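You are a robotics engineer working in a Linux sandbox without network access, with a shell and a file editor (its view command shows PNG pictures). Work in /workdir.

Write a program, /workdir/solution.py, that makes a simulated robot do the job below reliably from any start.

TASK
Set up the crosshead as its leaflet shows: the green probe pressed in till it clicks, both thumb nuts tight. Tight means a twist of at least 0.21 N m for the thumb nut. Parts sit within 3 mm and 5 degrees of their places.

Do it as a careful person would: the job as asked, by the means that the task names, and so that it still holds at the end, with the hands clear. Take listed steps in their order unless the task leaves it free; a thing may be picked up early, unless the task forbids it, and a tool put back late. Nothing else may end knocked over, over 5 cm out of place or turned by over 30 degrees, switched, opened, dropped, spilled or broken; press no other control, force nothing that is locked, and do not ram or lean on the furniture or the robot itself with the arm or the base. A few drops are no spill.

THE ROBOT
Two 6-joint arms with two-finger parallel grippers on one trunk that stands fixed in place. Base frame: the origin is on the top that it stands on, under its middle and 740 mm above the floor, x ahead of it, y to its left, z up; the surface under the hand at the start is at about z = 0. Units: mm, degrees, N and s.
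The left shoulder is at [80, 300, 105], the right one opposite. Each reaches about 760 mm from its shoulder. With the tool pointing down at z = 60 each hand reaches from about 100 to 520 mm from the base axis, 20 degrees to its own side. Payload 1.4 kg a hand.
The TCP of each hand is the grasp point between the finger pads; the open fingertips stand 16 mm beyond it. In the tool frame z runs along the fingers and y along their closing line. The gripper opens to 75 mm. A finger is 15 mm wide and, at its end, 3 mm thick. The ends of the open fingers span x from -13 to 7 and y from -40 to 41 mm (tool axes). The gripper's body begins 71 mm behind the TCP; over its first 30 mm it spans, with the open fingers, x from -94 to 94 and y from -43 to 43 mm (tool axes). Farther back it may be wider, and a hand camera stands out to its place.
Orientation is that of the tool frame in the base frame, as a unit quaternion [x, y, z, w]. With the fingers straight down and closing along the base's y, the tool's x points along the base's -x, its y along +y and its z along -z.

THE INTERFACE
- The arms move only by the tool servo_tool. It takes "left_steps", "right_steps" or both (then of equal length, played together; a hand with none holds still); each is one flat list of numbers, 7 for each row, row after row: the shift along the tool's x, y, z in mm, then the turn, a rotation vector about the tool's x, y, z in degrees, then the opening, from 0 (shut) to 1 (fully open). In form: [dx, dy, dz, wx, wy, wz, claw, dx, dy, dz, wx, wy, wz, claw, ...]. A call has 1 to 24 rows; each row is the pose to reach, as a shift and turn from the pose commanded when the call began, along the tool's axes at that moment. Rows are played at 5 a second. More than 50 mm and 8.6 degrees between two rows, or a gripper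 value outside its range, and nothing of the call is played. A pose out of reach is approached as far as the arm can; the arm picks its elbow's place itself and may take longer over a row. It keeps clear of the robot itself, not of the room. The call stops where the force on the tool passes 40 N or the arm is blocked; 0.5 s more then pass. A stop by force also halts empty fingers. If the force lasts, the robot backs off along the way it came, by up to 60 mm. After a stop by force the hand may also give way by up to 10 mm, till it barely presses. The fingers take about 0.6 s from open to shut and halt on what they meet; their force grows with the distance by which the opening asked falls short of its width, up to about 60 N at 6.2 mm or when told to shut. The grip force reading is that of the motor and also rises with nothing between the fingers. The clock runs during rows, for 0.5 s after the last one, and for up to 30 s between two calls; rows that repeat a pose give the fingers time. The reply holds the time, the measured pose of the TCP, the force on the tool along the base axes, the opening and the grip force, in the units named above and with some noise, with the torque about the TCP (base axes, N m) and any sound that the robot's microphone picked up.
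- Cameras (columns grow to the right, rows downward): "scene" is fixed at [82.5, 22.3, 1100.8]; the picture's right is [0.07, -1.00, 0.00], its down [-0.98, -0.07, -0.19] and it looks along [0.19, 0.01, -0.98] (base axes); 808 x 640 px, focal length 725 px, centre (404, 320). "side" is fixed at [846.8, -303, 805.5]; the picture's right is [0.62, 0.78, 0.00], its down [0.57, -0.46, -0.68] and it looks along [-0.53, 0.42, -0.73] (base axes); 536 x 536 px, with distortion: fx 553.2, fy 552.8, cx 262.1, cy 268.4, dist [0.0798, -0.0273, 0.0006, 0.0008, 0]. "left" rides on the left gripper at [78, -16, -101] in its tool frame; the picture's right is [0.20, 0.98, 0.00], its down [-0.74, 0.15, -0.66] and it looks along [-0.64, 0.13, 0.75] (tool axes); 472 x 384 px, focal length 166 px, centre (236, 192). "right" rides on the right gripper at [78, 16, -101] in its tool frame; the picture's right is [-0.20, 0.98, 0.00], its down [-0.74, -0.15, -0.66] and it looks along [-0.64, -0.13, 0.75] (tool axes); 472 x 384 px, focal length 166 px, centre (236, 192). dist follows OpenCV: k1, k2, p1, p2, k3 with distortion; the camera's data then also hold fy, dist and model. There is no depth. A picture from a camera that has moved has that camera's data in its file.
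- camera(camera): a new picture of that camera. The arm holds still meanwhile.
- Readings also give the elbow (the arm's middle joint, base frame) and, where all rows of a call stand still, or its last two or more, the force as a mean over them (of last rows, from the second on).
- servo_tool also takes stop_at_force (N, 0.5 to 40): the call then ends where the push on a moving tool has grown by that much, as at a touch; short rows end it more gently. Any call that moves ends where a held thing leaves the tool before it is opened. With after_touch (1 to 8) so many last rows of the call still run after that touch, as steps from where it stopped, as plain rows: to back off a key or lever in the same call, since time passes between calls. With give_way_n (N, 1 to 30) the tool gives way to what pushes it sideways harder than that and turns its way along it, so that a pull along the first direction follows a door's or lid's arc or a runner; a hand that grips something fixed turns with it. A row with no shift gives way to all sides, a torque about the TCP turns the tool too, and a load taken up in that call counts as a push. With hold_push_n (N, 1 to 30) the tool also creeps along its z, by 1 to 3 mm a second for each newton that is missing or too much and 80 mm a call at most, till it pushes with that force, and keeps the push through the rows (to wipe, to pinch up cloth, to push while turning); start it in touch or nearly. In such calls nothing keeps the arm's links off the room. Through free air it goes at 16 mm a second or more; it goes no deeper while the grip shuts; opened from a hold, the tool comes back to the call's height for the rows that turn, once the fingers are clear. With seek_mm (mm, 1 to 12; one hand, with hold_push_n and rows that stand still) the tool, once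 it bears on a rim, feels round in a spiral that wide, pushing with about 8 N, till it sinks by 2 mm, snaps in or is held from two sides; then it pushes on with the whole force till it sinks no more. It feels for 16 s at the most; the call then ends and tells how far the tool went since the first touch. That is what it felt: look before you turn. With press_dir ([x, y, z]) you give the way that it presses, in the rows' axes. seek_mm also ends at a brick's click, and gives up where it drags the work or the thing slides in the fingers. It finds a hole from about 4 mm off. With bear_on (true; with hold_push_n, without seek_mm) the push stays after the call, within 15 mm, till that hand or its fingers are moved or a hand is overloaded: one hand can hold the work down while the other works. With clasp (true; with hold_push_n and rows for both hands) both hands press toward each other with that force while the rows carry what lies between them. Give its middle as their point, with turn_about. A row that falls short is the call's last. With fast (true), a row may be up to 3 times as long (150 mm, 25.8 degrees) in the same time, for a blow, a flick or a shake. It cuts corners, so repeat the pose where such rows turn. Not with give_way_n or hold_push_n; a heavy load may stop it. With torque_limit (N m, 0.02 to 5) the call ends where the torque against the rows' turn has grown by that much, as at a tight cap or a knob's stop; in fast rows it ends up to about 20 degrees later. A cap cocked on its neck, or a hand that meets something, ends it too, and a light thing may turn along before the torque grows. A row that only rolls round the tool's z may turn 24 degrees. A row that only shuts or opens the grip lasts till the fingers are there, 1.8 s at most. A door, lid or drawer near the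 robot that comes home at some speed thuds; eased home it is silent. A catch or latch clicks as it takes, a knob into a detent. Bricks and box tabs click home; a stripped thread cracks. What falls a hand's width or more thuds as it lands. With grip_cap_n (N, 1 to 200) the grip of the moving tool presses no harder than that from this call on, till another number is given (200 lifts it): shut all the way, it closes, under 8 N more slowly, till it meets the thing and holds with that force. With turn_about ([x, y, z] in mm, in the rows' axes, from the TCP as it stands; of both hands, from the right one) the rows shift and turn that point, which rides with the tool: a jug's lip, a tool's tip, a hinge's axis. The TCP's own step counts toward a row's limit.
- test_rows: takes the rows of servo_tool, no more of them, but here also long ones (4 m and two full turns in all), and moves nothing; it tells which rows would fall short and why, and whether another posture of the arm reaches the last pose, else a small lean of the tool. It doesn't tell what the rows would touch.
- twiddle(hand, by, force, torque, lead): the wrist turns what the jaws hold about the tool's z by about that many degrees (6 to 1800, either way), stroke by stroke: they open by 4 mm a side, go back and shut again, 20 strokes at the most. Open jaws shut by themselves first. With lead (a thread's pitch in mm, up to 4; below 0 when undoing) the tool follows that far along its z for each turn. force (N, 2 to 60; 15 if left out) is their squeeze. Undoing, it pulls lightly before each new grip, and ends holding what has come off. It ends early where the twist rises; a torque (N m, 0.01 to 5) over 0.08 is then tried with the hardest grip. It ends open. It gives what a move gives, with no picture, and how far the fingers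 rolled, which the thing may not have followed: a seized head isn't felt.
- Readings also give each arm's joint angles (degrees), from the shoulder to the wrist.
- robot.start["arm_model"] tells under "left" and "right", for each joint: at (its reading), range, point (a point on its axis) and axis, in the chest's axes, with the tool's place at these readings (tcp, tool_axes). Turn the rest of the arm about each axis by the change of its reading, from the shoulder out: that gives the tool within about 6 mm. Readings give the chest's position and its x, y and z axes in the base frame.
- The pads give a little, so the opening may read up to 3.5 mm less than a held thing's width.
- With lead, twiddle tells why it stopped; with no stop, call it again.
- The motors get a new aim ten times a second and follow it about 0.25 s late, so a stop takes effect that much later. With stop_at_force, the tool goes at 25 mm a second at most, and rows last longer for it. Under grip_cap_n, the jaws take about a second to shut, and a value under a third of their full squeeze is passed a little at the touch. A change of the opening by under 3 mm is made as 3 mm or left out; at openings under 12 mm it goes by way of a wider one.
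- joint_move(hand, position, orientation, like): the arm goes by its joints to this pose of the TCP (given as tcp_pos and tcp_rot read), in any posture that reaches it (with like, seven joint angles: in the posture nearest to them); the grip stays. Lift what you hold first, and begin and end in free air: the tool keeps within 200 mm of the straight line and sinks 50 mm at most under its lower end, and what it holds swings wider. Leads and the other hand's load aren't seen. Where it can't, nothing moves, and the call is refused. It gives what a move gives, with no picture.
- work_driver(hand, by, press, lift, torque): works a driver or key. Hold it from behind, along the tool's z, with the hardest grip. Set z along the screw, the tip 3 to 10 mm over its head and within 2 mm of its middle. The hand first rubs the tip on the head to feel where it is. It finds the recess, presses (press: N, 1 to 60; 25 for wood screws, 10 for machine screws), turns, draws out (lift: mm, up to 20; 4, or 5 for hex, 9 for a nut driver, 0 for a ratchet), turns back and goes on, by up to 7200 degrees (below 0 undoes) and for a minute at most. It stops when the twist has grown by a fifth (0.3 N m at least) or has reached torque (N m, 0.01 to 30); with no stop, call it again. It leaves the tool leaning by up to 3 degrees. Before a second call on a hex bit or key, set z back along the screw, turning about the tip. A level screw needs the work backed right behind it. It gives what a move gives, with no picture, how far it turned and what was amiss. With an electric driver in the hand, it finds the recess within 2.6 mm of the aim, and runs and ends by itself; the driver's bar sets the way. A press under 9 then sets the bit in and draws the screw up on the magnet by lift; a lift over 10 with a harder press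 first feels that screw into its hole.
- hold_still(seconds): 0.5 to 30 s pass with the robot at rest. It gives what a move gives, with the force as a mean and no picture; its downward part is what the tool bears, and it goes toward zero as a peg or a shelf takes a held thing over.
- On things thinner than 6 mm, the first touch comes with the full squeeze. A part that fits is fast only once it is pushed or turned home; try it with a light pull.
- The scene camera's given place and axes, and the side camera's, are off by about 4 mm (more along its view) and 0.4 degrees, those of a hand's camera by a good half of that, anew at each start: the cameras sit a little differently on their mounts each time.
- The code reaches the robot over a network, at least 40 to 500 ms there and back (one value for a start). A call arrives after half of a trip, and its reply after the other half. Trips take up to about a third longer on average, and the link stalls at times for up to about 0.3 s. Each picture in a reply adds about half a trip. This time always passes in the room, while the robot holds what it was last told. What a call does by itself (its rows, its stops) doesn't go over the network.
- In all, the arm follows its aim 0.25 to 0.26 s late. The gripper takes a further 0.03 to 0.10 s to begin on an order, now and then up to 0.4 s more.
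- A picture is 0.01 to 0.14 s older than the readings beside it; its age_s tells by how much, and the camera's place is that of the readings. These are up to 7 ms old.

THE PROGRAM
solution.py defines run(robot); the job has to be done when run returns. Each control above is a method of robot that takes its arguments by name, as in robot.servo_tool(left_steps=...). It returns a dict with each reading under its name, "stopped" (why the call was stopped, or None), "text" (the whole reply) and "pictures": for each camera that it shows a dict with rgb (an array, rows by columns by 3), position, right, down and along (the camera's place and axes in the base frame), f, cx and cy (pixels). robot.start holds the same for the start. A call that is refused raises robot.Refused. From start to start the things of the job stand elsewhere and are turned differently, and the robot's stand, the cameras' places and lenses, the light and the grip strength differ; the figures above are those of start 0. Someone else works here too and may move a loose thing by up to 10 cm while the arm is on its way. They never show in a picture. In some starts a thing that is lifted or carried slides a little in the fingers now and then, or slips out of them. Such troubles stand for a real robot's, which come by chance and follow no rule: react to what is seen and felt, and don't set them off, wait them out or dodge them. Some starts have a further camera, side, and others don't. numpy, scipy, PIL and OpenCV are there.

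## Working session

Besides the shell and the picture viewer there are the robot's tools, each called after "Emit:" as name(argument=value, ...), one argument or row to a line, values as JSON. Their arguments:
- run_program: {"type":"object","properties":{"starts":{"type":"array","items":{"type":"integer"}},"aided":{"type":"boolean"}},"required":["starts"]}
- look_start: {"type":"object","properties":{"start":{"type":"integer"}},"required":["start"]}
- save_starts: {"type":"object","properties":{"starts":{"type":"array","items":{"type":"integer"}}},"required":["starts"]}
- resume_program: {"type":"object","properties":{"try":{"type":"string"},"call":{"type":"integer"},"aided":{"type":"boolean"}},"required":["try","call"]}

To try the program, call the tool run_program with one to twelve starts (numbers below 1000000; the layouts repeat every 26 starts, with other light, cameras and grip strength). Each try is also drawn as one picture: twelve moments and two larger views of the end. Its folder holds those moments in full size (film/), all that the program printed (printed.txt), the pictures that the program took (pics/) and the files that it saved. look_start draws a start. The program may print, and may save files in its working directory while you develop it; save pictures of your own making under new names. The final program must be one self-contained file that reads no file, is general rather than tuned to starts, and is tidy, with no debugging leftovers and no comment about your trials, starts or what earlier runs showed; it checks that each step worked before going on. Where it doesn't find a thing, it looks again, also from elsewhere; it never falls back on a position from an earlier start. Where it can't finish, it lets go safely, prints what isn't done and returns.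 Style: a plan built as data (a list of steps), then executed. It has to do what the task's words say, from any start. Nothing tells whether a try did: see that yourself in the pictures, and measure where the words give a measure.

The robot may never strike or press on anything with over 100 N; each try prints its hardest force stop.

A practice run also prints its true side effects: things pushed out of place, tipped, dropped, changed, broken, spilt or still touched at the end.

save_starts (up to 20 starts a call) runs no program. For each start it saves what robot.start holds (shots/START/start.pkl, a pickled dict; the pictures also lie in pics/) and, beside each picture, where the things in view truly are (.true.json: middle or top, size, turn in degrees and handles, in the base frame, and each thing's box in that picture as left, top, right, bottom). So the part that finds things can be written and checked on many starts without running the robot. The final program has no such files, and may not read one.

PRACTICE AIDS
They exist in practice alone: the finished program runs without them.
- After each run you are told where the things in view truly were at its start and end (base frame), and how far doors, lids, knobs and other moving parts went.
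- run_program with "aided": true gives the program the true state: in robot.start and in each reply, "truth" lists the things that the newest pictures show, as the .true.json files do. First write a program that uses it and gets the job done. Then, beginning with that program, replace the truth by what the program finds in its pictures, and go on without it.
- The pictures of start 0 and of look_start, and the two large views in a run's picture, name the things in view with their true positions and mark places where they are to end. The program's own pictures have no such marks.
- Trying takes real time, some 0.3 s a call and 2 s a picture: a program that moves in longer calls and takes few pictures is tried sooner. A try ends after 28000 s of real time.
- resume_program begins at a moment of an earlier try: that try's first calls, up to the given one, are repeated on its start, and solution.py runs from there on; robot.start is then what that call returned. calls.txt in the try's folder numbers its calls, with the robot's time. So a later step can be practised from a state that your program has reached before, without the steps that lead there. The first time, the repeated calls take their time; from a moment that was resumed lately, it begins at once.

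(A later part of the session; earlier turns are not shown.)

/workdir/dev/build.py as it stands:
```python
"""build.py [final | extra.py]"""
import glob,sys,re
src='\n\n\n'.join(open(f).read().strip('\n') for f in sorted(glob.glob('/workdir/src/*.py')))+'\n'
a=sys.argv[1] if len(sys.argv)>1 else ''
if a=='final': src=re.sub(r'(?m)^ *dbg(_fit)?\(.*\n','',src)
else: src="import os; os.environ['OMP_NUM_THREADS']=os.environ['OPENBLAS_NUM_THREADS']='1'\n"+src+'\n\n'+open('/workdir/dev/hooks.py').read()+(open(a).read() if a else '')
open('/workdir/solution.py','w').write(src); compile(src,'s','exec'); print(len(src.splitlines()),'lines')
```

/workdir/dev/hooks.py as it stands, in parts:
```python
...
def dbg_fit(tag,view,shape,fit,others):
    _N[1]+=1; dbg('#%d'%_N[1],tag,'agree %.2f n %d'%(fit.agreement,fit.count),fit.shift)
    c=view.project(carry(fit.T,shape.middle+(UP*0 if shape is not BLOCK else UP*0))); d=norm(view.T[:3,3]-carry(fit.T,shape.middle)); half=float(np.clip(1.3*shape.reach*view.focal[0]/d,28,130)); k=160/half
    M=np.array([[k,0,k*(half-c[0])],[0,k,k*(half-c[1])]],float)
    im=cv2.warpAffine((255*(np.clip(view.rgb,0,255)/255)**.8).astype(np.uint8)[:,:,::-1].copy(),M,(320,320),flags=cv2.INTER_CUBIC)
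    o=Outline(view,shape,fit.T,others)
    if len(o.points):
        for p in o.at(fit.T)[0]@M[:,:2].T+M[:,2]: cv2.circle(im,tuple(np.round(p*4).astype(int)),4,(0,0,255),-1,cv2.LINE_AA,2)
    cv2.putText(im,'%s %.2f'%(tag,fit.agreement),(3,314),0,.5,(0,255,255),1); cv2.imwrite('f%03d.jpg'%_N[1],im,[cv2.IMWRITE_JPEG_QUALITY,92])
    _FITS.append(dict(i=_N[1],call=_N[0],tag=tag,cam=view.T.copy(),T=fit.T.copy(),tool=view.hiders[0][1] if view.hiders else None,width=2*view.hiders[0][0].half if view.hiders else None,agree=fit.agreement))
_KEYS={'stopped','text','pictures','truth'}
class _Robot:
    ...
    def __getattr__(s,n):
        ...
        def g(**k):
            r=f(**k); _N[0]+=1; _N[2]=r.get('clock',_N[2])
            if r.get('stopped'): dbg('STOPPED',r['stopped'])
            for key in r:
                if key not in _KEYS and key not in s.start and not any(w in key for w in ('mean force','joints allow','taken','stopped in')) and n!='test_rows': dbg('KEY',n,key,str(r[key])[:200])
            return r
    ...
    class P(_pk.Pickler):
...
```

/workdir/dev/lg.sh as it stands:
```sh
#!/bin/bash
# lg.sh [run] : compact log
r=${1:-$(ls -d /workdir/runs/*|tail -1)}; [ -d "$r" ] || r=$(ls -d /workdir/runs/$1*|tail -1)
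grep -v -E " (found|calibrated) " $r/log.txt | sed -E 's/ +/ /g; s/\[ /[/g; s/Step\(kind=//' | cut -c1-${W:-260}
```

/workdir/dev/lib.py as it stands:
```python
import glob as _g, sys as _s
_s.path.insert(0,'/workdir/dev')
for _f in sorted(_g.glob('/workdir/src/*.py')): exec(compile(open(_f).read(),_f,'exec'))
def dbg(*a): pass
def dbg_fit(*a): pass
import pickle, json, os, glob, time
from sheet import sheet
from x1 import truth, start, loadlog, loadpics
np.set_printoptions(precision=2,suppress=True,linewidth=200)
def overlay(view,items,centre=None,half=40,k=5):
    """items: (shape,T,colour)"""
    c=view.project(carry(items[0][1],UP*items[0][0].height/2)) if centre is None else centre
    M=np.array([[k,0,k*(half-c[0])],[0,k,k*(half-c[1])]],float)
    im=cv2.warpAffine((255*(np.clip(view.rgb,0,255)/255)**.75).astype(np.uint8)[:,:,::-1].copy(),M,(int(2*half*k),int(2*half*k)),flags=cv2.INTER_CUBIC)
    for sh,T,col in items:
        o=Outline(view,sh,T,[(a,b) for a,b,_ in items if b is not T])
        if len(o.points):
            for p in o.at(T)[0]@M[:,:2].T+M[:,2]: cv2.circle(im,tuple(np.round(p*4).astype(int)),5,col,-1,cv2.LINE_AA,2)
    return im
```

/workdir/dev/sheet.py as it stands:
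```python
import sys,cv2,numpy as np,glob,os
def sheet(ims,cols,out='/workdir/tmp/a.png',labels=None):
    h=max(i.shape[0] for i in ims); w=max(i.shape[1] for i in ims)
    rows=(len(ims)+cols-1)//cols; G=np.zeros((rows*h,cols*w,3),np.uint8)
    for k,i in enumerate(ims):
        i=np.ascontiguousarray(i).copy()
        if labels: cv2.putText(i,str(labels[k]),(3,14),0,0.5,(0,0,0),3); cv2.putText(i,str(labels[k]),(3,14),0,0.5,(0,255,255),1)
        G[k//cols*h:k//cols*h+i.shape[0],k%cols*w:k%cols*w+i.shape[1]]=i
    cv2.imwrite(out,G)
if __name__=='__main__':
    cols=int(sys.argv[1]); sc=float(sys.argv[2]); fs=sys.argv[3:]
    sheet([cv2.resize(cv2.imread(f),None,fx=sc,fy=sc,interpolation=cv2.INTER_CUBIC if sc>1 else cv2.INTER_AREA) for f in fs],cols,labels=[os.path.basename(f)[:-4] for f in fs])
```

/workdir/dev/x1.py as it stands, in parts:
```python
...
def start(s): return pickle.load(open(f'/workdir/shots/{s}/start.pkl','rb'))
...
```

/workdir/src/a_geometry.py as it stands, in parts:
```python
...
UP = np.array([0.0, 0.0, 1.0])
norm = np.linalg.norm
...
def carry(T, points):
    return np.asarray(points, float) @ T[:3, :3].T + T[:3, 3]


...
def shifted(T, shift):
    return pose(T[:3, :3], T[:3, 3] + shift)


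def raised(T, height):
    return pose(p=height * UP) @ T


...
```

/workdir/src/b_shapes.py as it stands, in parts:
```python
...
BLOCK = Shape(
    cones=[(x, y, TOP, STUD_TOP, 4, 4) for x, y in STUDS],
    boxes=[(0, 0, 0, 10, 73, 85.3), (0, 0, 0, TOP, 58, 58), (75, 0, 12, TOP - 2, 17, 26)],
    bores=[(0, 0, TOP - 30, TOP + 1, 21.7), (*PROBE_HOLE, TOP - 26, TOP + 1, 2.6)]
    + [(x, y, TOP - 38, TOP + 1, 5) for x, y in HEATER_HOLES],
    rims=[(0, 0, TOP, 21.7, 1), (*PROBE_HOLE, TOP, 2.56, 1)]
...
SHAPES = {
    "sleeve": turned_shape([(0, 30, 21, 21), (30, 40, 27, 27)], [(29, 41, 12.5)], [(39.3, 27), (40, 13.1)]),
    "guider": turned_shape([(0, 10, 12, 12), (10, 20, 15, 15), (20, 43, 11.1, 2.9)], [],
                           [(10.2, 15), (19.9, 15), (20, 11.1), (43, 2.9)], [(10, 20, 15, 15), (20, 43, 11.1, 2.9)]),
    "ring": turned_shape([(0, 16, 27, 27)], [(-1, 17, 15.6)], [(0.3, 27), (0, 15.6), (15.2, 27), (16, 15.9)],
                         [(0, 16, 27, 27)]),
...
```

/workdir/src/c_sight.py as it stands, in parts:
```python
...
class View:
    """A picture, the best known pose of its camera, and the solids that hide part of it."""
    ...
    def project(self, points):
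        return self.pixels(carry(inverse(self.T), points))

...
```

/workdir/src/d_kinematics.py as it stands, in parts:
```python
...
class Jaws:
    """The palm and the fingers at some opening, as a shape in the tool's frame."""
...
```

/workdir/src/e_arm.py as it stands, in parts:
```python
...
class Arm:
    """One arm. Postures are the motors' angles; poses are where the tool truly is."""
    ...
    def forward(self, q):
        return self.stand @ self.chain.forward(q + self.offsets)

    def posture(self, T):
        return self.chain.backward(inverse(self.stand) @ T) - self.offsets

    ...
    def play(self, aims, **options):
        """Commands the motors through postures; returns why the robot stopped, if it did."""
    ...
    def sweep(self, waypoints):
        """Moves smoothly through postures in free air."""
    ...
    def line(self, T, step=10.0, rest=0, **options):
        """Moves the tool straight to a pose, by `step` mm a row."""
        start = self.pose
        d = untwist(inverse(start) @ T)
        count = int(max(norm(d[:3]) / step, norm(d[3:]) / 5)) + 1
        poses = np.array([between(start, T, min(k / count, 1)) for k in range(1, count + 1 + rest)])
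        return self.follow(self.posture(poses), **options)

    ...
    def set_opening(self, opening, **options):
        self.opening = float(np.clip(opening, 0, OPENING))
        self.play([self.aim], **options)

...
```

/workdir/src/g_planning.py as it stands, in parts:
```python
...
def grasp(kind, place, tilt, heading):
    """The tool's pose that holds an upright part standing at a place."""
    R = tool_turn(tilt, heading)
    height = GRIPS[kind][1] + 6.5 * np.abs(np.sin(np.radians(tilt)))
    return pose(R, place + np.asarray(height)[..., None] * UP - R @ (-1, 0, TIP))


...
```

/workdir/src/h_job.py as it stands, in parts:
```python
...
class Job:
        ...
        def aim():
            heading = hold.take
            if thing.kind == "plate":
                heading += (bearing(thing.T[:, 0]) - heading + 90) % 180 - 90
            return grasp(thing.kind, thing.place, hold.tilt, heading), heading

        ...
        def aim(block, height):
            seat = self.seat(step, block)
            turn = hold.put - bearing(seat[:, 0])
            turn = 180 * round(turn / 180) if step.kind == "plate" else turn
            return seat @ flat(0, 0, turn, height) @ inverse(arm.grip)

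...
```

```bash
cd /workdir; dev/lg.sh | grep -v -E "locate|sighted|STOPPED stopped in row|grip |seated" | tail -150
```

```text
328 t488 KEY servo_tool stops so far 1, the hardest at 40 N
329 t489 KEY servo_tool stops so far 1, the hardest at 40 N
329 t489 above [0.37 0.36 25.24] [0.6 -0.4 1.3]
330 t491 KEY servo_tool stops so far 1, the hardest at 40 N
330 t491 down [-2.57 -3.13 3.52] [-0.7 0.8 0.3]
331 t492 KEY servo_tool stops so far 1, the hardest at 40 N
331 t492 push [0.37 0.14 4.65]
331 t492 pushed [-2.88 -3.87 2.06] [0.37 0.14 4.65]
331 t492 seat collar 130.06
333 t494 KEY servo_tool stops so far 1, the hardest at 40 N
334 t496 KEY servo_tool stops so far 1, the hardest at 40 N
334 t496 STATE 12 call 334
334 t496 hold 'collar', seat=(0, -42, 128), depth=22, finish='') left 9.34 -10.00 50.00 80.00
334 t496 anchor [26.32 -14.52 106.84 54.7 88.22 -5.34] [-0.06 -0.05 -0.13 -0.11 0.06 0.04]
335 t496 KEY joint_move stops so far 1, the hardest at 40 N
335 t496 anchored [26.45 -14.41 106.66 54.49 88.42 -5.3 ] clock: 496.5
left_tcp_pos: [325.3, 167.4, 186.0]
left_tcp_rot: [0.266, 0.921, -0.065, 0.279]
left_co
336 t500 KEY servo_tool stops so far 1, the hardest at 40 N
336 t500 swept left [7.41 27.19 75.96 81.02 82.32 54.71] [-0.2 0.41 -0.34 0.41 -0.42 -0.05] [0.46 0.98 -0.13] False
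338 t503 KEY servo_tool stops so far 1, the hardest at 40 N
338 t503 swept left [13.28 42.12 68.28 72.37 81.62 60.12] [0.06 0.79 -0.56 0.24 -0.45 0.1 ] [1.43 -0.77 2.66] False
339 t504 KEY servo_tool stops so far 1, the hardest at 40 N
341 t505 KEY servo_tool stops so far 1, the hardest at 40 N
342 t506 KEY servo_tool stops so far 1, the hardest at 40 N
343 t507 KEY servo_tool stops so far 1, the hardest at 40 N
344 t508 KEY servo_tool stops so far 1, the hardest at 40 N
345 t509 KEY servo_tool stops so far 1, the hardest at 40 N
346 t510 KEY servo_tool stops so far 1, the hardest at 40 N
347 t511 KEY servo_tool stops so far 1, the hardest at 40 N
348 t512 KEY servo_tool stops so far 1, the hardest at 40 N
348 t512 TROUBLE the left hand was held back
348 t512 anchor [13.06 42.18 71.15 70.11 80.7 60.16] [-0.12 0.5 0.56 -1.34 0.46 0.02]
349 t512 KEY joint_move stops so far 1, the hardest at 40 N
349 t512 anchored [12.9 41.86 71.29 70.29 80.31 60.21] clock: 512.5
left_tcp_pos: [444.3, 144.6, 30.7]
left_tcp_rot: [-0.402, 0.911, -0.05, -0.074]
left_co
350 t518 KEY servo_tool stops so far 1, the hardest at 40 N
351 t520 KEY servo_tool stops so far 1, the hardest at 40 N
351 t520 swept left [-130.24 -19.72 80.82 78.72 90.46 -0.29] [-0.08 0.02 -0.07 0.14 0.2 0.12] [-5.28 2.34 -2.87] False
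352 t521 KEY servo_tool stops so far 1, the hardest at 40 N
352 t521 swept right [-130. -20.48 80.23 79.82 89.98 -0.08] [0.01 0.46 0.1 -0.39 0.4 0.14] [0.81 1. 1.03] False
353 t521 hold 'collar', seat=(0, -42, 128), depth=22, finish='') left 9.15 -10.00 50.00 80.00
354 t529 KEY servo_tool stops so far 1, the hardest at 40 N
355 t530 KEY servo_tool stops so far 1, the hardest at 40 N
355 t530 swept left [7.85 27.83 75.45 81.01 82.28 54.94] [-0.09 0.3 -0.14 0.02 -0.27 -0.05] [1.36 -1.58 -1.94] False
357 t532 KEY servo_tool stops so far 1, the hardest at 40 N
357 t532 swept left [13.23 42.58 68.57 72.09 81.36 60.07] [0.13 0.28 -0.25 -0. -0.07 0.37] [1.49 0.15 -1.42] False
358 t534 KEY servo_tool stops so far 1, the hardest at 40 N
360 t535 KEY servo_tool stops so far 1, the hardest at 40 N
361 t536 KEY servo_tool stops so far 1, the hardest at 40 N
362 t536 KEY servo_tool stops so far 1, the hardest at 40 N
363 t537 KEY servo_tool stops so far 1, the hardest at 40 N
363 t537 at grasp [-0.15 0.16 -0.4 -0.01 0.12 0.05] [-1.1 -0.1 0.4]
364 t538 KEY servo_tool stops so far 1, the hardest at 40 N
364 t538 shut 19.80 59.90 [0.46 -0.65 -0.39 0.03 -0.08 0.01] [-0.57 0.68 1.07]
365 t539 KEY servo_tool stops so far 1, the hardest at 40 N
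367 t543 KEY servo_tool stops so far 1, the hardest at 40 N
367 t543 swept left [28.37 8.78 84.4 82.5 81.38 106.08] [-0.02 -0.16 0.04 0.23 -0.46 0.1 ] [0.03 0.85 0.29] True
369 t544 KEY servo_tool stops so far 1, the hardest at 40 N
370 t545 KEY servo_tool stops so far 1, the hardest at 40 N
370 t545 above [0.24 0.44 24.83] [1.1 -0.5 1.8]
371 t548 KEY servo_tool stops so far 1, the hardest at 40 N
371 t548 down [1.15 0.31 2.91] [-0.6 0.5 -1.1]
372 t549 KEY servo_tool stops so far 1, the hardest at 40 N
372 t549 push [1.5 0.68 4.29]
372 t549 pushed [0.74 0.26 1. ] [1.5 0.68 4.29]
372 t549 seat collar 129.00
374 t550 KEY servo_tool stops so far 1, the hardest at 40 N
375 t552 KEY servo_tool stops so far 1, the hardest at 40 N
375 t552 STATE 13 call 375
376 t552 hold 'nut', seat=(0, 42, 137), depth=13, finish='screw') left 3.34 15.00 330.00 330.00
376 t552 anchor [28.22 8.82 84.28 81.88 80.61 105.73] [-0.11 -0.05 -0.15 -0.06 0.02 -0.14]
377 t553 KEY joint_move stops so far 1, the hardest at 40 N
377 t553 anchored [28.21 8.83 84.19 81.87 80.6 105.68] clock: 552.9
left_tcp_pos: [327.7, 78.1, 183.7]
left_tcp_rot: [-0.62, 0.779, -0.073, -0.058]
left_co
378 t558 KEY servo_tool stops so far 1, the hardest at 40 N
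378 t558 swept left [40.89 -26.46 125.47 64.89 92.79 7.89] [0.12 -0.34 0.39 -0.48 0.26 -0.27] [0.32 -0.26 1.27] False
380 t560 KEY servo_tool stops so far 1, the hardest at 40 N
380 t560 swept left [64.29 -22.4 139.81 48.51 98.39 30.61] [0.42 0.01 0.2 -0.26 0.29 0.55] [1.03 0.51 -0.47] False
381 t560 KEY servo_tool stops so far 1, the hardest at 40 N
383 t562 KEY servo_tool stops so far 1, the hardest at 40 N
384 t563 KEY servo_tool stops so far 1, the hardest at 40 N
385 t564 KEY servo_tool stops so far 1, the hardest at 40 N
385 t564 at grasp [0.03 0.4 0.24 -0.13 -0.25 0.02] [0. -1.4 0.6]
386 t564 KEY servo_tool stops so far 1, the hardest at 40 N
386 t564 shut 27.50 60.10 [0.46 0.43 0.48 -0.03 -0.05 -0. ] [-0.29 -0.31 0.94]
387 t566 KEY servo_tool stops so far 1, the hardest at 40 N
389 t569 KEY servo_tool stops so far 1, the hardest at 40 N
389 t569 swept left [26.9 0.76 89.56 73.44 89.21 -5.45] [0.01 0.31 -0. -0.37 -0.15 -0.04] [-0.67 1.54 0.51] True
391 t570 KEY servo_tool stops so far 1, the hardest at 40 N
392 t571 KEY servo_tool stops so far 1, the hardest at 40 N
392 t571 above [-0.1 0.34 16.62] [0.2 -0.1 -0.6]
393 t572 KEY servo_tool stops so far 1, the hardest at 40 N
393 t572 down [0.75 1.17 13.32] [-1. 0.3 -0.4]
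394 t572 #119 stuck agree 0.00 n 0 0
395 t590 KEY servo_tool the left tool went since the first touch [1.3, -1.2, -2.8]
395 t590 KEY servo_tool stops so far 1, the hardest at 40 N
395 t590 push [-1.54 0.99 9.56]
395 t590 sought [-2.24 -0.04 10.01] [-1.54 0.99 9.56]
396 t591 KEY servo_tool stops so far 1, the hardest at 40 N
396 t591 push [-0.02 2.47 8.86]
396 t591 pushed [-2.24 -0.15 10.1 ] [-0.02 2.47 8.86]
396 t591 seat nut 147.10
398 t592 KEY servo_tool stops so far 1, the hardest at 40 N
399 t593 KEY servo_tool stops so far 1, the hardest at 40 N
399 t593 STATE 14 call 399
399 t593 hold 'nut', seat=(0, -42, 137), depth=13, finish='screw') left 3.94 25.00 300.00 320.00
399 t593 anchor [27.96 1.6 91.99 72.17 89.68 -4.79] [0.14 -0.14 0.04 -0.38 0.14 0.22]
400 t594 KEY joint_move stops so far 1, the hardest at 40 N
400 t594 anchored [28.1 1.69 91.86 72.09 89.91 -4.68] clock: 594.5
left_tcp_pos: [320.1, 164.9, 169.9]
left_tcp_rot: [0.28, 0.952, -0.026, 0.122]
left_con
401 t598 KEY servo_tool stops so far 1, the hardest at 40 N
401 t598 swept left [51.44 39.64 52.9 60.86 86.26 -10.22] [0.15 0.13 0.16 -0.6 -0.05 -0.17] [-0.86 -1.89 2.33] False
403 t600 KEY servo_tool stops so far 1, the hardest at 40 N
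403 t600 swept left [60.19 41.88 65.78 45.18 90.02 -2.53] [0.07 0.78 -0.55 0.29 0.28 0.4 ] [-1.03 -0.6 1.45] False
404 t600 KEY servo_tool stops so far 1, the hardest at 40 N
406 t602 KEY servo_tool stops so far 1, the hardest at 40 N
407 t603 KEY servo_tool stops so far 1, the hardest at 40 N
408 t604 KEY servo_tool stops so far 1, the hardest at 40 N
408 t604 at grasp [-0.3 -0.16 -0.72 -0.08 -0.04 0.25] [-0.5 -0.4 1. ]
409 t605 KEY servo_tool stops so far 1, the hardest at 40 N
409 t605 shut 28.60 60.10 [0.18 0.24 0.14 0.04 0. 0.15] [-0.75 1.06 0.74]
410 t606 KEY servo_tool stops so far 1, the hardest at 40 N
412 t609 KEY servo_tool stops so far 1, the hardest at 40 N
412 t609 swept left [39.74 0.77 91.42 61.22 89.8 -3.01] [-0.18 -0.01 -0.43 -0.06 -0. -0.05] [-0.16 0.6 -0.85] True
414 t611 KEY servo_tool stops so far 1, the hardest at 40 N
415 t611 KEY servo_tool stops so far 1, the hardest at 40 N
415 t611 above [0.48 0.15 16.59] [1.4 -0.3 -0.9]
416 t613 KEY servo_tool stops so far 1, the hardest at 40 N
416 t613 down [0.22 1.29 11.85] [-3.3 2. -2.8]
417 t613 #127 stuck agree 0.00 n 0 0
418 t631 KEY servo_tool the left tool went since the first touch [0.4, -0.4, -2.0]
418 t631 KEY servo_tool stops so far 1, the hardest at 40 N
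418 t631 push [-0.57 -0.78 8.79]
418 t631 sought [-2.97 -1.74 10.37] [-0.57 -0.78 8.79]
419 t632 KEY servo_tool stops so far 1, the hardest at 40 N
419 t632 push [0. -0.72 7.95]
419 t632 pushed [-2.44 -2.12 10.27] [0. -0.72 7.95]
419 t632 seat nut 147.27
421 t633 KEY servo_tool stops so far 1, the hardest at 40 N
422 t635 KEY servo_tool stops so far 1, the hardest at 40 N
422 t635 STATE end call 422
422 t635 END real 664
```

```bash
cd /workdir; sed -i "s/'stopped in')/'stopped in','stops so far')/" dev/hooks.py; cat > dev/lg.sh <<'E'
#!/bin/bash
# lg.sh [run] : compact log
r=${1:-$(ls -d /workdir/runs/*|tail -1)}; [ -d "$r" ] || r=$(ls -d /workdir/runs/$1*|tail -1)
grep -v -E " (found|calibrated) |stops so far|^left_|^right_|changed by as much" $r/log.txt | sed -E 's/ +/ /g; s/\[ /[/g; s/Step\(kind=//' | cut -c1-${W:-220}
E
dev/lg.sh | grep -v -E "locate|sighted|anchor|swept| push " | awk '$1>100 && $1<331'
```

```text
101 t145 shut 52.80 60.00 [0.79 -0.52 2.37 0.07 0.16 0.14] [-0.85 -0.13 0.19]
103 t147 #32 grip carrier agree 0.70 n 120 [0.74 0.25 0.43 0.07 -0.15 -0. ]
105 t152 #35 grip carrier agree 0.61 n 115 [-0.45 0.07 -0.04 0.04 -0.41 0. ]
108 t154 above [0.19 0.13 24.42] [-1.7 0.7 -2.6]
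109 t156 down [-1.36 -0.04 2.21] [-3.5 1.9 -2.7]
110 t158 pushed [-0.78 -0.79 2.11] [0.13 -0.73 4.45]
110 t158 seat carrier 92.11
111 t158 #36 seated agree 0.60 n 120 [-0.24 -0.1 0.06 -0.18 -0.19 -0. ]
113 t160 STATE 4 call 113
114 t160 hold 'die', seat=(0, 0, 103), depth=10, finish='') left 3.18 10.00 10.00 290.00
125 t173 at grasp [-0.43 -0.22 0.6 0.08 -0.01 -0.07] [1. -0.8 -0.3]
126 t175 shut 30.80 60.40 [-0.83 -0.57 -0.3 0.18 -0.14 -0.12] [-0.26 0.41 0.39]
128 t176 #39 grip die agree 0.98 n 65 [0.06 -0.01 0.24 -0.02 -0.09 -0. ]
130 t180 #42 grip die agree 0.88 n 64 [0.03 0.17 -0.06 -0.02 0.13 0. ]
132 t182 above [0.13 0.22 13.69] [-0.9 0.2 -1.2]
133 t184 down [0.44 0.91 1.37] [0.9 -0.3 1.4]
133 t184 seat die 104.37
134 t184 #43 seated agree 0.86 n 64 [-0.15 -0.05 0.08 0.06 -0.03 -0. ]
136 t187 STATE 5 call 136
136 t187 hold 'heater', seat=(40, 40, 33), depth=37, finish='') left 3.95 5.00 300.00 20.00
148 t199 at grasp [-0.52 0.1 1.02 0.01 0.01 0.12] [0.4 -1. -0.6]
149 t200 shut 14.50 59.80 [0.08 0.08 1.08 0.01 -0.07 0.12] [0.59 -1.68 -0.01]
151 t202 #46 grip heater agree 0.87 n 94 [0.61 0.12 0.12 -0.08 -0.11 0. ]
153 t207 #49 grip heater agree 0.91 n 92 [-0.05 0.04 0.05 -0.03 -0.08 0. ]
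156 t210 above [-0.09 -0.25 40.58] [2.7 -0.9 1.6]
157 t211 down [0.35 1.42 38.05] [-0.6 0.2 -0.3]
158 t211 #50 stuck agree 0.00 n 0 0
159 t229 KEY servo_tool the left tool went since the first touch [-0.6, -0.3, 0.0]
159 t229 sought [0.33 -0.23 35.95] [-0.64 0.75 9.48]
160 t230 pushed [-0.02 0.05 35.95] [0.33 -0.2 8.32]
160 t230 seat heater 68.95
161 t230 #51 seated agree 0.87 n 93 [-0.21 0.01 0.25 -0.09 -0.07 0. ]
163 t234 STATE 6 call 163
163 t234 hold 'heater', seat=(40, -40, 33), depth=37, finish='') left 7.71 10.00 350.00 340.00
174 t244 at grasp [-0.54 -0.4 -0.87 0.03 -0.17 0.22] [-3.2 2.3 -2.3]
175 t245 shut 14.50 60.10 [-1.09 -0.34 -1.06 0.09 -0.34 0.2 ] [1.66 -0.72 1.44]
177 t246 #54 grip heater agree 0.57 n 94 [1.11 0.63 0.23 0.24 0.12 0. ]
179 t248 #57 grip heater agree 0.81 n 82 [0.5 -0.15 -0.05 0.1 -0.06 -0. ]
181 t250 above [0.14 0.5 40.14] [1. -1.4 1. ]
182 t252 down [-0.13 1.49 35.84] [-0.3 -1.1 -0.2]
183 t252 #58 stuck agree 0.00 n 0 0
184 t266 STOPPED stopped in row 3 (left hand): it sank and bears again, or is held from two sides; the commanded pose is now the measured one
184 t266 KEY servo_tool the left tool went since the first touch [3.0, -1.9, -37.4]
184 t266 sought [-1.97 -0.54 -1.35] [-0.97 0.74 8.33]
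184 t266 seat heater 31.65
185 t266 #59 seated agree 0.34 n 95 [0.23 0.39 0. 0.09 -0.1 -0. ]
187 t269 STATE 7 call 187
187 t269 hold 'heater', seat=(-40, 40, 33), depth=37, finish='') left 4.65 30.00 340.00 350.00
197 t279 at grasp [-0.53 -0.13 -0.44 0.02 0.11 -0.02] [-0.6 0.1 -0.3]
198 t280 shut 14.30 60.20 [-1.34 0.34 0.17 0.05 -0.16 -0.06] [2.52 -1.16 1.64]
200 t282 #62 grip heater agree 0.78 n 118 [1.22 0.62 0.43 0.14 0.07 0. ]
202 t286 #65 grip heater agree 0.77 n 113 [-0.07 0.01 0.11 -0.05 0.01 0. ]
205 t288 above [0.42 -0.29 40.2 ] [1.5 -0.5 0.7]
206 t290 down [-0.45 -1.74 35.64] [-0.5 -0.4 0.2]
207 t290 #66 stuck agree 0.00 n 0 0
208 t295 STOPPED stopped in row 3 (left hand): it sank and bears again, or is held from two sides; the commanded pose is now the measured one
208 t295 KEY servo_tool the left tool went since the first touch [3.3, 0.5, -36.1]
208 t295 sought [-0.27 -4.47 -0.39] [-0.66 -0.01 5.04]
208 t295 seat heater 32.61
209 t295 #67 seated agree 0.29 n 99 [0.28 0.26 0.21 -0.09 -0.06 -0. ]
211 t298 STATE 8 call 211
211 t298 hold 'heater', seat=(-40, -40, 33), depth=37, finish='') right 4.92 30.00 0.00 10.00
235 t337 at grasp [0.05 0.44 0.71 -0.11 0.3 0.19] [-0.1 0.2 1.6]
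236 t338 shut 14.70 59.60 [-0.07 0.45 1.09 0.18 0.16 -0.03] [1.06 -0.01 0.93]
238 t340 #76 grip heater agree 0.80 n 97 [0.49 -0.64 0.41 -0.2 0.08 0. ]
240 t344 #79 grip heater agree 0.65 n 94 [0.14 -0.08 0.18 -0.1 0.08 0. ]
243 t347 above [0.12 0.13 39.64] [1.3 0.3 -1.2]
244 t348 down [-0.28 -0.48 37.86] [0.7 1.4 1.1]
245 t348 #80 stuck agree 0.00 n 0 0
246 t366 KEY servo_tool the right tool went since the first touch [0.3, -0.9, -1.2]
246 t366 sought [5.79 -4.42 37.35] [-0.89 -0.31 8.93]
247 t367 pushed [5.49 -4.46 37.01] [-0.38 -1.8 7.82]
247 t367 seat heater 70.01
248 t367 #81 seated agree 0.58 n 94 [-0.36 0.16 0.12 -0.03 -0.03 0. ]
250 t370 STATE 9 call 250
250 t370 hold 'probe', seat=(-42, 0, 48), depth=22, finish='press') left 5.81 40.00 340.00 0.00
266 t398 at grasp [-0.49 -0.35 -0.75 -0.21 -0.23 0. ] [0.4 0. 2.9]
267 t399 shut 12.50 60.00 [-1.6 -0.44 -0.18 -0.09 -0.55 -0.12] [0.88 -0.42 1.43]
269 t400 #84 grip probe agree 0.42 n 31 [1.58 0.07 0.83 0.01 0.01 0. ]
271 t404 #87 grip probe agree 0.83 n 29 [1.65 0.33 0.97 0.01 0.09 0. ]
275 t408 above [0.36 -0.26 25.43] [0.8 -1. 0.2]
276 t409 down [-0.06 -0.96 21.89] [-0.9 0.8 -0.2]
277 t409 #88 stuck agree 0.00 n 0 0
278 t427 KEY servo_tool the left tool went since the first touch [0.2, -0.6, -0.3]
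278 t427 sought [-5.04 -4.5 21.2 ] [-3.2 0.83 9.37]
279 t429 pressed [-4.71 -4.84 20.98] [-3.07 1.19 12.85]
280 t432 pressed [-4.3 -4.84 18.29] [-7.68 2.78 19.5 ]
281 t434 pressed [-3.35 -17.43 15.01] [-12.96 6.35 28.39]
281 t434 seat probe 63.01
282 t434 #89 seated agree 0.32 n 28 [0.09 0.12 0.66 -0.02 -0. -0. ]
283 t435 STOPPED stopped in row 1 (left hand): the force on the tool passed its limit at 40 N (the readings are from after the stop); the commanded pose is now the measured one
284 t437 STATE 10 call 284
284 t437 hold 'plate', seat=(0, 0, 118), depth=32, finish='') left 5.63 20.00 253.83 270.30
295 t451 at grasp [0.58 -0.12 -0.59 0.03 0.04 -0.24] [1.1 1.9 1.4]
296 t452 shut 41.60 60.00 [0.41 -0.05 -0.52 0.07 0.04 0.03] [-1.41 2.2 1.03]
298 t453 #92 grip plate agree 0.91 n 105 [-1.57 0.09 0.01 0.01 -0.02 0.06]
300 t457 #95 grip plate agree 0.82 n 102 [-0.14 0.02 -0.06 -0.06 -0.08 0.02]
303 t460 above [0.23 0.18 35.23] [-0.1 0.1 -3.6]
304 t462 down [0.23 -0.52 5.58] [1.9 -2.2 -2.8]
305 t463 pushed [-0.61 -0.14 2.93] [1.84 -0.79 1.03]
305 t463 seat plate 120.93
306 t463 #96 seated agree 0.67 n 102 [0.21 -0.11 0.05 -0.05 0.02 -0.11]
308 t466 STATE 11 call 308
308 t466 hold 'collar', seat=(0, 42, 128), depth=22, finish='') left 4.60 30.00 290.00 330.00
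322 t480 at grasp [-1.49 1.03 -1.42 0.1 -0.36 0.04] [1.7 -4.2 3.4]
323 t481 shut 19.60 59.60 [-1.65 0.09 -0.52 0.03 -0.24 0.01] [-0.75 2.06 0.77]
325 t482 #99 grip collar agree 0.85 n 46 [1.31 -0.17 0.32 0.02 -0.11 0. ]
327 t487 #102 grip collar agree 0.75 n 44 [0.54 -0.03 0.09 -0. 0.05 0. ]
329 t489 above [0.37 0.36 25.24] [0.6 -0.4 1.3]
330 t491 down [-2.57 -3.13 3.52] [-0.7 0.8 0.3]
```

View /workdir/runs/017_start0/film.png

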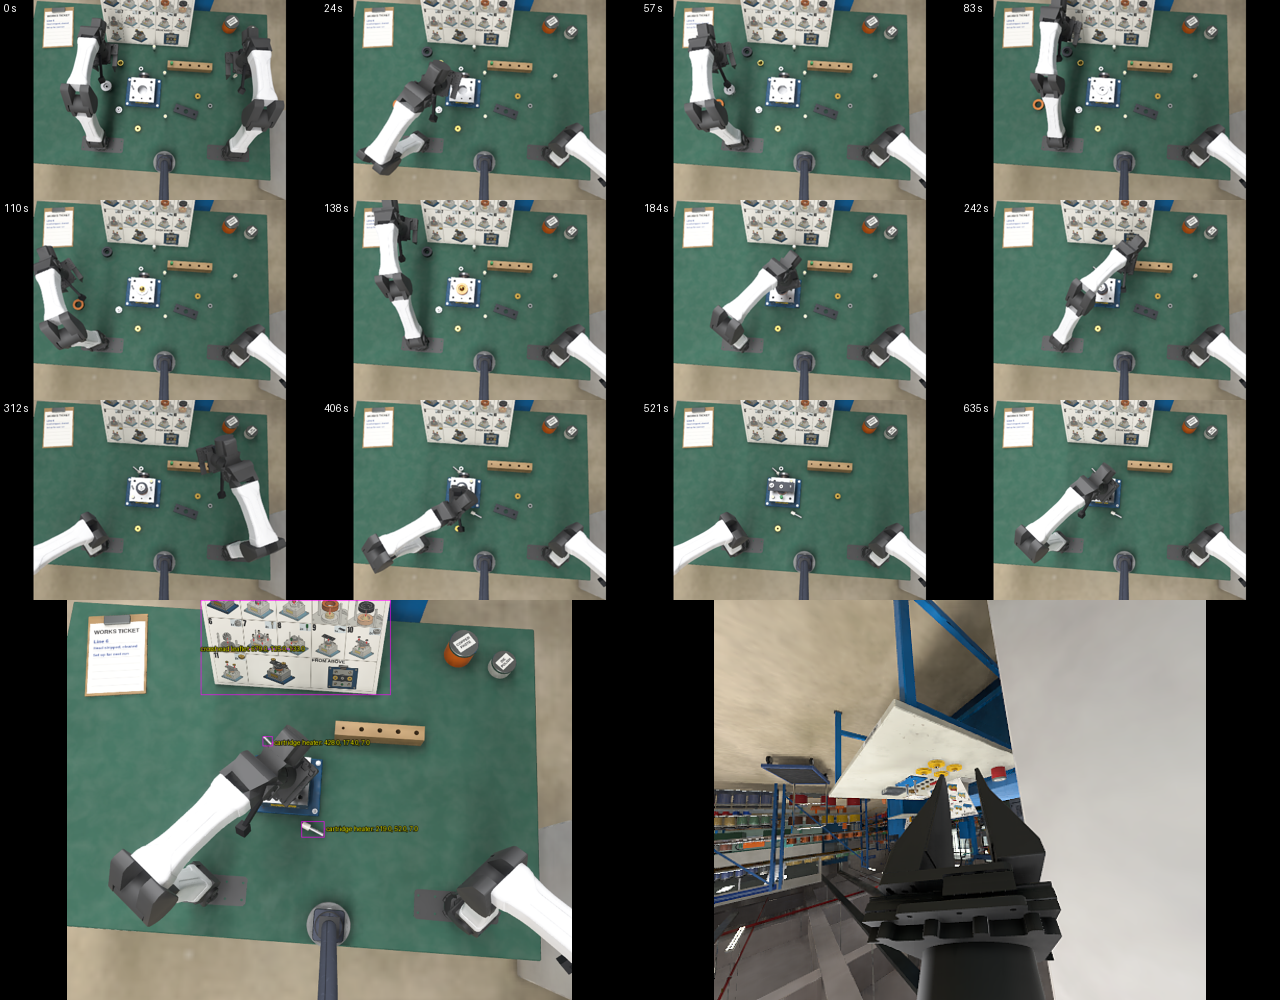

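```bash
cd /workdir/dev; R=../runs/017_start0; python sheet.py 4 1 $R/f047.jpg $R/f049.jpg $R/f050.jpg $R/f058.jpg $R/f066.jpg $R/f080.jpg $R/f087.jpg $R/f088.jpg; head -c 700 ../shots/0/pics/000_scene.true.json; ls $R/pics | tail -5
```

```text
{"time_s": 0.0, "things": [{"name": "flow sleeve", "centre": [339.0, 306.0, 20.0], "size": [54.0, 54.0, 40.0], "yaw": -126.0, "tilt": 0, "foot_top_z": [0.0, 40.0], "box": [215, 258, 252, 294]}, {"name": "brass guider", "centre": [468.0, 252.0, 22.0], "size": [30.0, 30.0, 43.0], "yaw": -176.0, "tilt": 0, "foot_top_z": [0.0, 43.0], "box": [269, 192, 289, 212]}, {"name": "melt ring", "centre": [242.0, 438.0, 8.0], "size": [54.0, 54.0, 16.0], "yaw": 2.0, "tilt": 0, "foot_top_z": [0.0, 16.0]}, {"name": "die carrier", "centre": [524.0, 328.0, 11.0], "size": [54.0, 54.0, 22.0], "yaw": 9.0, "tilt": 0, "foot_top_z": [0.0, 22.0]}, {"name": "nosed die", "centre": [230.0, 236.0, 13.0], "size": [32.0, 32455_left.png
459_left.json
459_left.png
463_left.json
463_left.png
```

View /workdir/tmp/a.png

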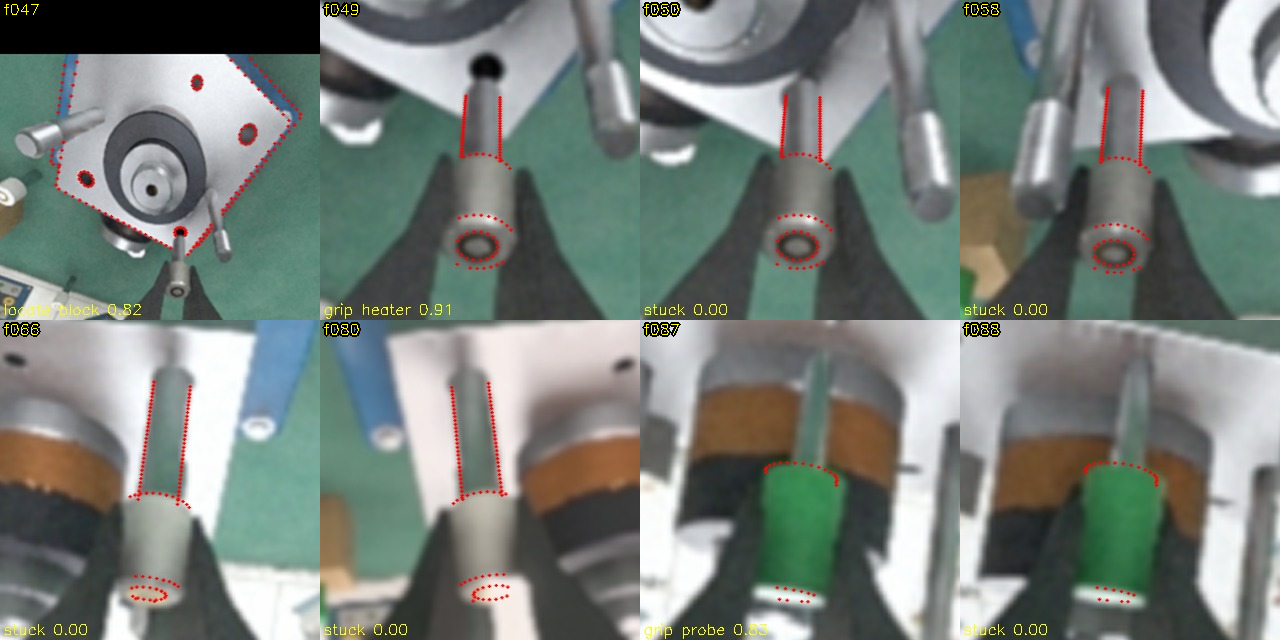

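```bash
cd /workdir; cat > dev/e2.py <<'E'
def devrun(robot):
    arm=Arm(robot,'right'); D=[]; rng=np.random.default_rng(0)
    old=arm.read
    def log(tag):
        r=arm.reply; D.append((tag,arm.aim.copy(),arm.q.copy(),r['right_contact_force'],r['right_wrist_torque']))
    arm.set_opening(0)
    for tilt,head,x,y in ((5,0,330,-420),(30,0,450,-450),(20,-60,300,-450)):
        T=grasp('collar',np.array([x,y,0.]),tilt,head)
        arm.sweep([arm.posture(raised(T,90))]); arm.line(raised(T,20)); log('free')
        for d in ((0,0,-8),(0,0,-16),(0,0,-24),(8,0,-24),(-8,0,-24),(0,8,-24),(0,-8,-24),(0,0,-16),(0,0,-8)):
            arm.play([arm.posture(shifted(T,d))]*3); log('press')
        q=arm.aim.copy()
        for j in range(6):
            for sgn in (1,-1):
                arm.play([q+sgn*np.eye(6)[j]*(1.5 if j<3 else 4)+np.array([0,1,0,0,0,0])]*2); log('joint')
        arm.play([q]); arm.line(raised(T,90),free=False); log('free')
    _pk.dump(D,open('k.pkl','wb'))
E
python dev/build.py dev/e2.py
```

```text
1390 lines
```

Emit:
run_program(
  starts=[0],
)

```text
start 0: the program ran to its end; ended at 90 s after 76 calls; force stops 0; side effects: none; picture: runs/018_start0/film.png
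truly, at the start (base frame, mm): flow sleeve middle [339.0, 306.0, 20.0], turned -126.0 degrees; brass guider middle [468.0, 252.0, 22.0], turned -176.0 degrees; melt ring middle [242.0, 438.0, 8.0], turned 2.0 degrees; die carrier middle [524.0, 328.0, 11.0], turned 9.0 degrees; nosed die middle [230.0, 236.0, 13.0], turned -85.0 degrees; clamp plate middle [245.0, -90.0, 5.0], turned -106.0 degrees; thrust collar middle [448.0, 147.0, 5.0], turned 154.0 degrees; thrust collar middle [282.0, -207.0, 5.0], turned 37.0 degrees; cartridge heater middle [552.0, 87.0, 29.0], turned -161.0 degrees; cartridge heater middle [210.0, 9.0, 29.0], turned -168.0 degrees; cartridge heater middle [421.0, 26.0, 29.0], turned 98.0 degrees; cartridge heater middle [430.0, -316.0, 29.0], turned 170.0 degrees; thumb nut middle [325.0, -144.0, 7.0], turned 171.0 degrees; thumb nut middle [146.0, 137.0, 7.0], turned -137.0 degrees; heat probe middle [470.0, -5.0, 45.0], turned -90.0 degrees; die polish tin middle [680.0, -405.0, 18.0], turned -42.0 degrees
truly, at the end (base frame, mm): flow sleeve middle [339.0, 306.0, 20.0], turned -126.0 degrees; brass guider middle [468.0, 252.0, 22.0], turned -176.0 degrees; melt ring middle [242.0, 438.0, 8.0], turned 2.0 degrees; die carrier middle [524.0, 328.0, 11.0], turned 9.0 degrees; nosed die middle [230.0, 236.0, 13.0], turned -85.0 degrees; clamp plate middle [245.0, -90.0, 5.0], turned -106.0 degrees; thrust collar middle [448.0, 147.0, 5.0], turned 154.0 degrees; thrust collar middle [282.0, -207.0, 5.0], turned 37.0 degrees; cartridge heater middle [552.0, 87.0, 29.0], turned -161.0 degrees; cartridge heater middle [210.0, 9.0, 29.0], turned -168.0 degrees; cartridge heater middle [421.0, 26.0, 29.0], turned 98.0 degrees; cartridge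 heater middle [430.0, -316.0, 29.0], turned 170.0 degrees; thumb nut middle [325.0, -144.0, 7.0], turned 171.0 degrees; thumb nut middle [146.0, 137.0, 7.0], turned -137.0 degrees; heat probe middle [470.0, -5.0, 45.0], turned -90.0 degrees; crosshead leaflet middle [679.0, 125.0, 133.0], turned -90.0 degrees
```

```bash
cd /workdir/dev; cat > t13.py <<'E'
from lib import *
D=pickle.load(open(sorted(glob.glob('../runs/*/k.pkl'))[-1],'rb'))
class R: start=start(0)
c=Arm(R,'right').chain
def jac(q):
    T=c.forward(q); P=c.forward(q+0.01*np.eye(6))
    v=(P[:,:3,3]-T[:3,3])/np.radians(0.01)/1000; w=Rotation.from_matrix(P[:,:3,:3]@T[:3,:3].T).as_rotvec()/np.radians(0.01)
    return np.c_[v,w]
X=np.array([a-q for t,a,q,f,m in D]); Y=np.array([-jac(q)@np.r_[f,m] for t,a,q,f,m in D])
for j in range(6):
    A=np.c_[np.radians(X[:,j]),np.ones(len(X))]; k=np.linalg.lstsq(A,Y[:,j],rcond=None)[0]; print(j,k,np.std(A@k-Y[:,j]),np.std(Y[:,j]))
for d,x,y in list(zip(D,X,Y))[:24]: print(d[0],x,y,np.array(d[3]))
E
python t13.py; tail -3 ../runs/018*/log.txt
```

```text
0 [64.05 -0.03] 0.2096222744080235 0.41482779996946256
1 [71.92  0.17] 0.6630512847829916 1.350511872843609
2 [73.74  0.16] 0.47156954439579607 1.0144464373120967
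3 [11.32  0.03] 0.35401333212060887 0.510771092034692
4 [10.16 -0.04] 0.13926823827076928 0.20799298699055366
5 [ 6.28 -0.01] 0.04855715913632226 0.0666977633344576
free [-0.03  0.11  0.47 -0.62 -0.3   0.09] [-0.16  0.14  0.33  0.14  0.09 -0.02] [1.  0.2 0.5]
press [ 0.09  0.65  0.47 -1.07 -0.08  0.3 ] [ 0.03  1.28  0.97 -0.08 -0.06  0.01] [-0.1 -0.1  4.6]
press [ 0.04  1.44  1.41 -2.78 -0.06  0.27] [ 0.02  2.45  2.06 -0.08 -0.14  0.03] [ 0.6 -0.4  9. ]
press [ 0.06  2.26  2.31 -4.46 -0.06  0.28] [ 0.11  4.06  3.24 -0.29 -0.24  0.07] [ 0.3 -0.7 15.1]
press [ 0.2   2.79  1.43 -4.97 -0.52  0.32] [ 0.03  3.45  1.73 -1.11 -0.13 -0.05] [-2.9  1.2 13.7]
press [-0.44  2.59  2.13 -2.72 -0.44 -0.52] [-0.52  3.94  3.18 -0.19  0.07 -0.1 ] [ 0.9  1.7 14.6]
press [ 0.42  2.92  1.51 -3.01 -1.47  0.55] [ 0.73  3.58  1.8  -1.07 -0.57  0.05] [-4.3 -0.8 14.2]
press [-0.55  2.94  1.47 -4.17  0.41 -0.77] [-0.64  3.63  1.86 -1.1   0.22 -0.17] [-2.2  3.5 14.4]
press [ 0.24  1.54  1.34 -2.66  0.23  0.25] [ 0.29  2.2   1.73 -0.2  -0.22  0.04] [-0.2 -1.   8.3]
press [ 0.2   0.78  0.37 -0.94  0.22  0.29] [ 0.27  0.69  0.36 -0.22 -0.09  0.02] [-0.9 -0.6  2.8]
joint [ 0.31  1.38  0.68 -1.31 -1.71  0.48] [ 0.49  1.04  0.43 -0.4  -0.31  0.03] [-1.8 -1.   4.2]
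joint [-0.92  1.37  0.8  -1.37  0.18 -0.07] [-0.7   2.07  1.44 -0.31  0.3  -0.06] [0.4 2.3 7.8]
joint [ 0.07  2.64  1.   -1.57 -0.05 -0.14] [ 0.23  2.61  1.56 -0.56 -0.2  -0.03] [-1.7  0.   9.9]
joint [-0.03  0.03  0.64 -1.13 -0.25 -0.13] [ 0.16  0.74  0.96  0.26 -0.13  0.08] [ 1.1 -1.2  2.4]
joint [ 0.09  1.64  1.9  -0.95 -0.17 -0.08] [ 0.1   2.8   2.73  0.25 -0.2   0.05] [ 1.8 -1.2  9.8]
joint [ 0.07  1.39 -0.72 -1.16 -0.19  0.08] [-0.06  0.06 -0.72 -0.74  0.   -0.06] [-2.4  1.3  1.3]
joint [-0.02  1.13  1.1   2.16 -0.28  0.1 ] [ 0.05  1.74  1.83  0.31 -0.06  0.04] [ 1.6 -0.9  5.8]
joint [ 0.01  1.47  0.66 -5.   -0.35 -0.11] [ 0.12  2.14  0.56 -1.14 -0.12 -0.04] [-3.7  1.2  9.1]
joint [-0.56  1.14  0.97 -1.4   1.73 -0.34] [-0.48  0.82  0.61 -0.15  0.31 -0.06] [0.6 1.5 3.3]
joint [ 0.62  1.23  1.04 -1.5  -3.1   0.22] [ 0.73  1.63  0.82 -0.5  -0.48  0.02] [-2.3 -1.5  6.4]
joint [ 0.18  1.21  1.   -1.2  -0.92  0.77] [ 0.01  1.28  1.07 -0.08 -0.06  0.04] [ 0.3 -0.3  4.8]
joint [ 0.19  1.21  1.03 -1.67  0.33 -0.72] [ 0.    1.61  1.37 -0.05 -0.04 -0.05] [ 0.6 -0.1  5.9]
free [-0.1  -0.32 -0.38  0.33 -0.33  0.19] [ 0.03 -0.55 -1.2  -0.58  0.01 -0.01] [-2.7  1.  -2.3]
free [-0.1   0.42  0.23 -0.46 -0.26 -0.14] [ 0.16  0.08  0.34  0.2  -0.06  0.05] [ 0.8 -0.8  0.2]
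27 t32 swept right [-24.07  13.36  95.2   43.42  78.31 -20.9 ] [-0.09  0.27 -0.12 -0.42 -0.35  0.14] [-0.43 -0.01  0.89] False
52 t62 swept right [-29.91  -6.08 113.87  54.79  99.56  28.18] [ 0.03 -0.54  0.44  0.19  0.47  0.62] [ 1.42 -0.75 -1.12] False
76 t90 END real 52
```

```bash
cd /workdir/dev; cat > zoom.py <<'E'
"""zoom.py run i[,i..] half kind : raw zoom round a fit's pose"""
from lib import *
import sys
def picture(run,i):
    R=glob.glob(f'/workdir/runs/{run}*')[0]; F=pickle.load(open(R+'/fits.pkl','rb')); f=[x for x in F if x['i']==i][0]
    best=None
    for j in glob.glob(R+'/pics/*_[lr]*.json'):
        d=json.load(open(j)); 
        if 'position' not in d: continue
        e=norm(np.array(d['position'])-f['cam'][:3,3])
        calls=d.get('time_s')
        if best is None or e<best[0]: best=(e,j,d)
    return f,best
if __name__=='__main__':
    print(picture('017',84)[1])
E
python zoom.py; sed -n '266,272p' ../runs/017_start0/calls.txt; ls ../runs/017_start0/pics | sed -n '1,12p'; ls ../runs/017_start0/pics | wc -l
```

```text
(np.float64(2.4380095797631838), '/workdir/runs/017_start0/pics/304_left.json', {'position': [348.4, 22.1, 123.0], 'right': [0.2178, 0.9697, -0.1112], 'down': [0.1629, 0.0762, 0.9837], 'along': [0.9623, -0.2324, -0.1413], 'f': 165.6, 'cx': 236.0, 'cy': 192.0, 'age_s': 0.074})
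266 397.9 s servo_tool
267 398.8 s servo_tool
268 400.4 s servo_tool
269 400.4 s camera
270 404.1 s servo_tool
271 404.2 s camera
272 405.5 s servo_tool
000_left.json
000_left.png
000_right.json
000_right.png
000_scene.json
000_scene.png
000_side.json
000_side.png
007_scene.json
007_scene.png
010_left.json
010_left.png
210
```

```bash
cd /workdir/dev; cat > zoom.py <<'E'
"""zoom.py run i,i half kind : raw zoom round a fit's pose"""
from lib import *
import sys
from PIL import Image
_C={}
def picture(run,i):
    R=sorted(glob.glob(f'/workdir/runs/{run}*'))[0]
    if R not in _C: _C[R]=pickle.load(open(R+'/fits.pkl','rb')),[(j,json.load(open(j))) for j in sorted(glob.glob(R+'/pics/*.json')) if 'true' not in j]
    F,J=_C[R]; f=[x for x in F if x['i']==i][0]
    if 'given' in f: j,d=min(J,key=lambda jd:norm(np.array(jd[1]['position'])-f['given']))
    else:
        cams=[int(l.split()[0]) for l in open(R+'/calls.txt') if l.split()[-1]=='camera']; j,d=[x for x in J if '/000_' not in x[0]][sum(c<=f['call'] for c in cams)-1]
    v=View(dict(d,rgb=np.array(Image.open(j[:-5]+'.png').convert('RGB'))),f['cam'],[(Jaws(f['width']),f['tool'])] if f['tool'] is not None else [])
    return f,v
if __name__=='__main__':
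    ims=[]; half=float(sys.argv[3]); sh=SHAPES.get(sys.argv[4],BLOCK)
    for i in map(int,sys.argv[2].split(',')):
        f,v=picture(sys.argv[1],i); c=v.project(carry(f['T'],UP*(float(sys.argv[5]) if len(sys.argv)>5 else sh.height/2)))
        ims.append(np.vstack([overlay(v,[],c,half,200/half),overlay(v,[(sh,f['T'],(0,0,255))],c,half,200/half)]))
    cv2.imwrite('/workdir/tmp/a.png',np.hstack(ims))
E
sed -i "s/_FITS.append(dict(i=_N\[1\],/_FITS.append(dict(given=view.given,i=_N[1],/" hooks.py; cat >> hooks.py <<'E'
_vinit=View.__init__
def _vi(s,p,*a): _vinit(s,p,*a); s.given=np.array(p['position'])
View.__init__=_vi
E
python zoom.py 017 82,83,84,87 45 probe
```

```text
(no output)
```

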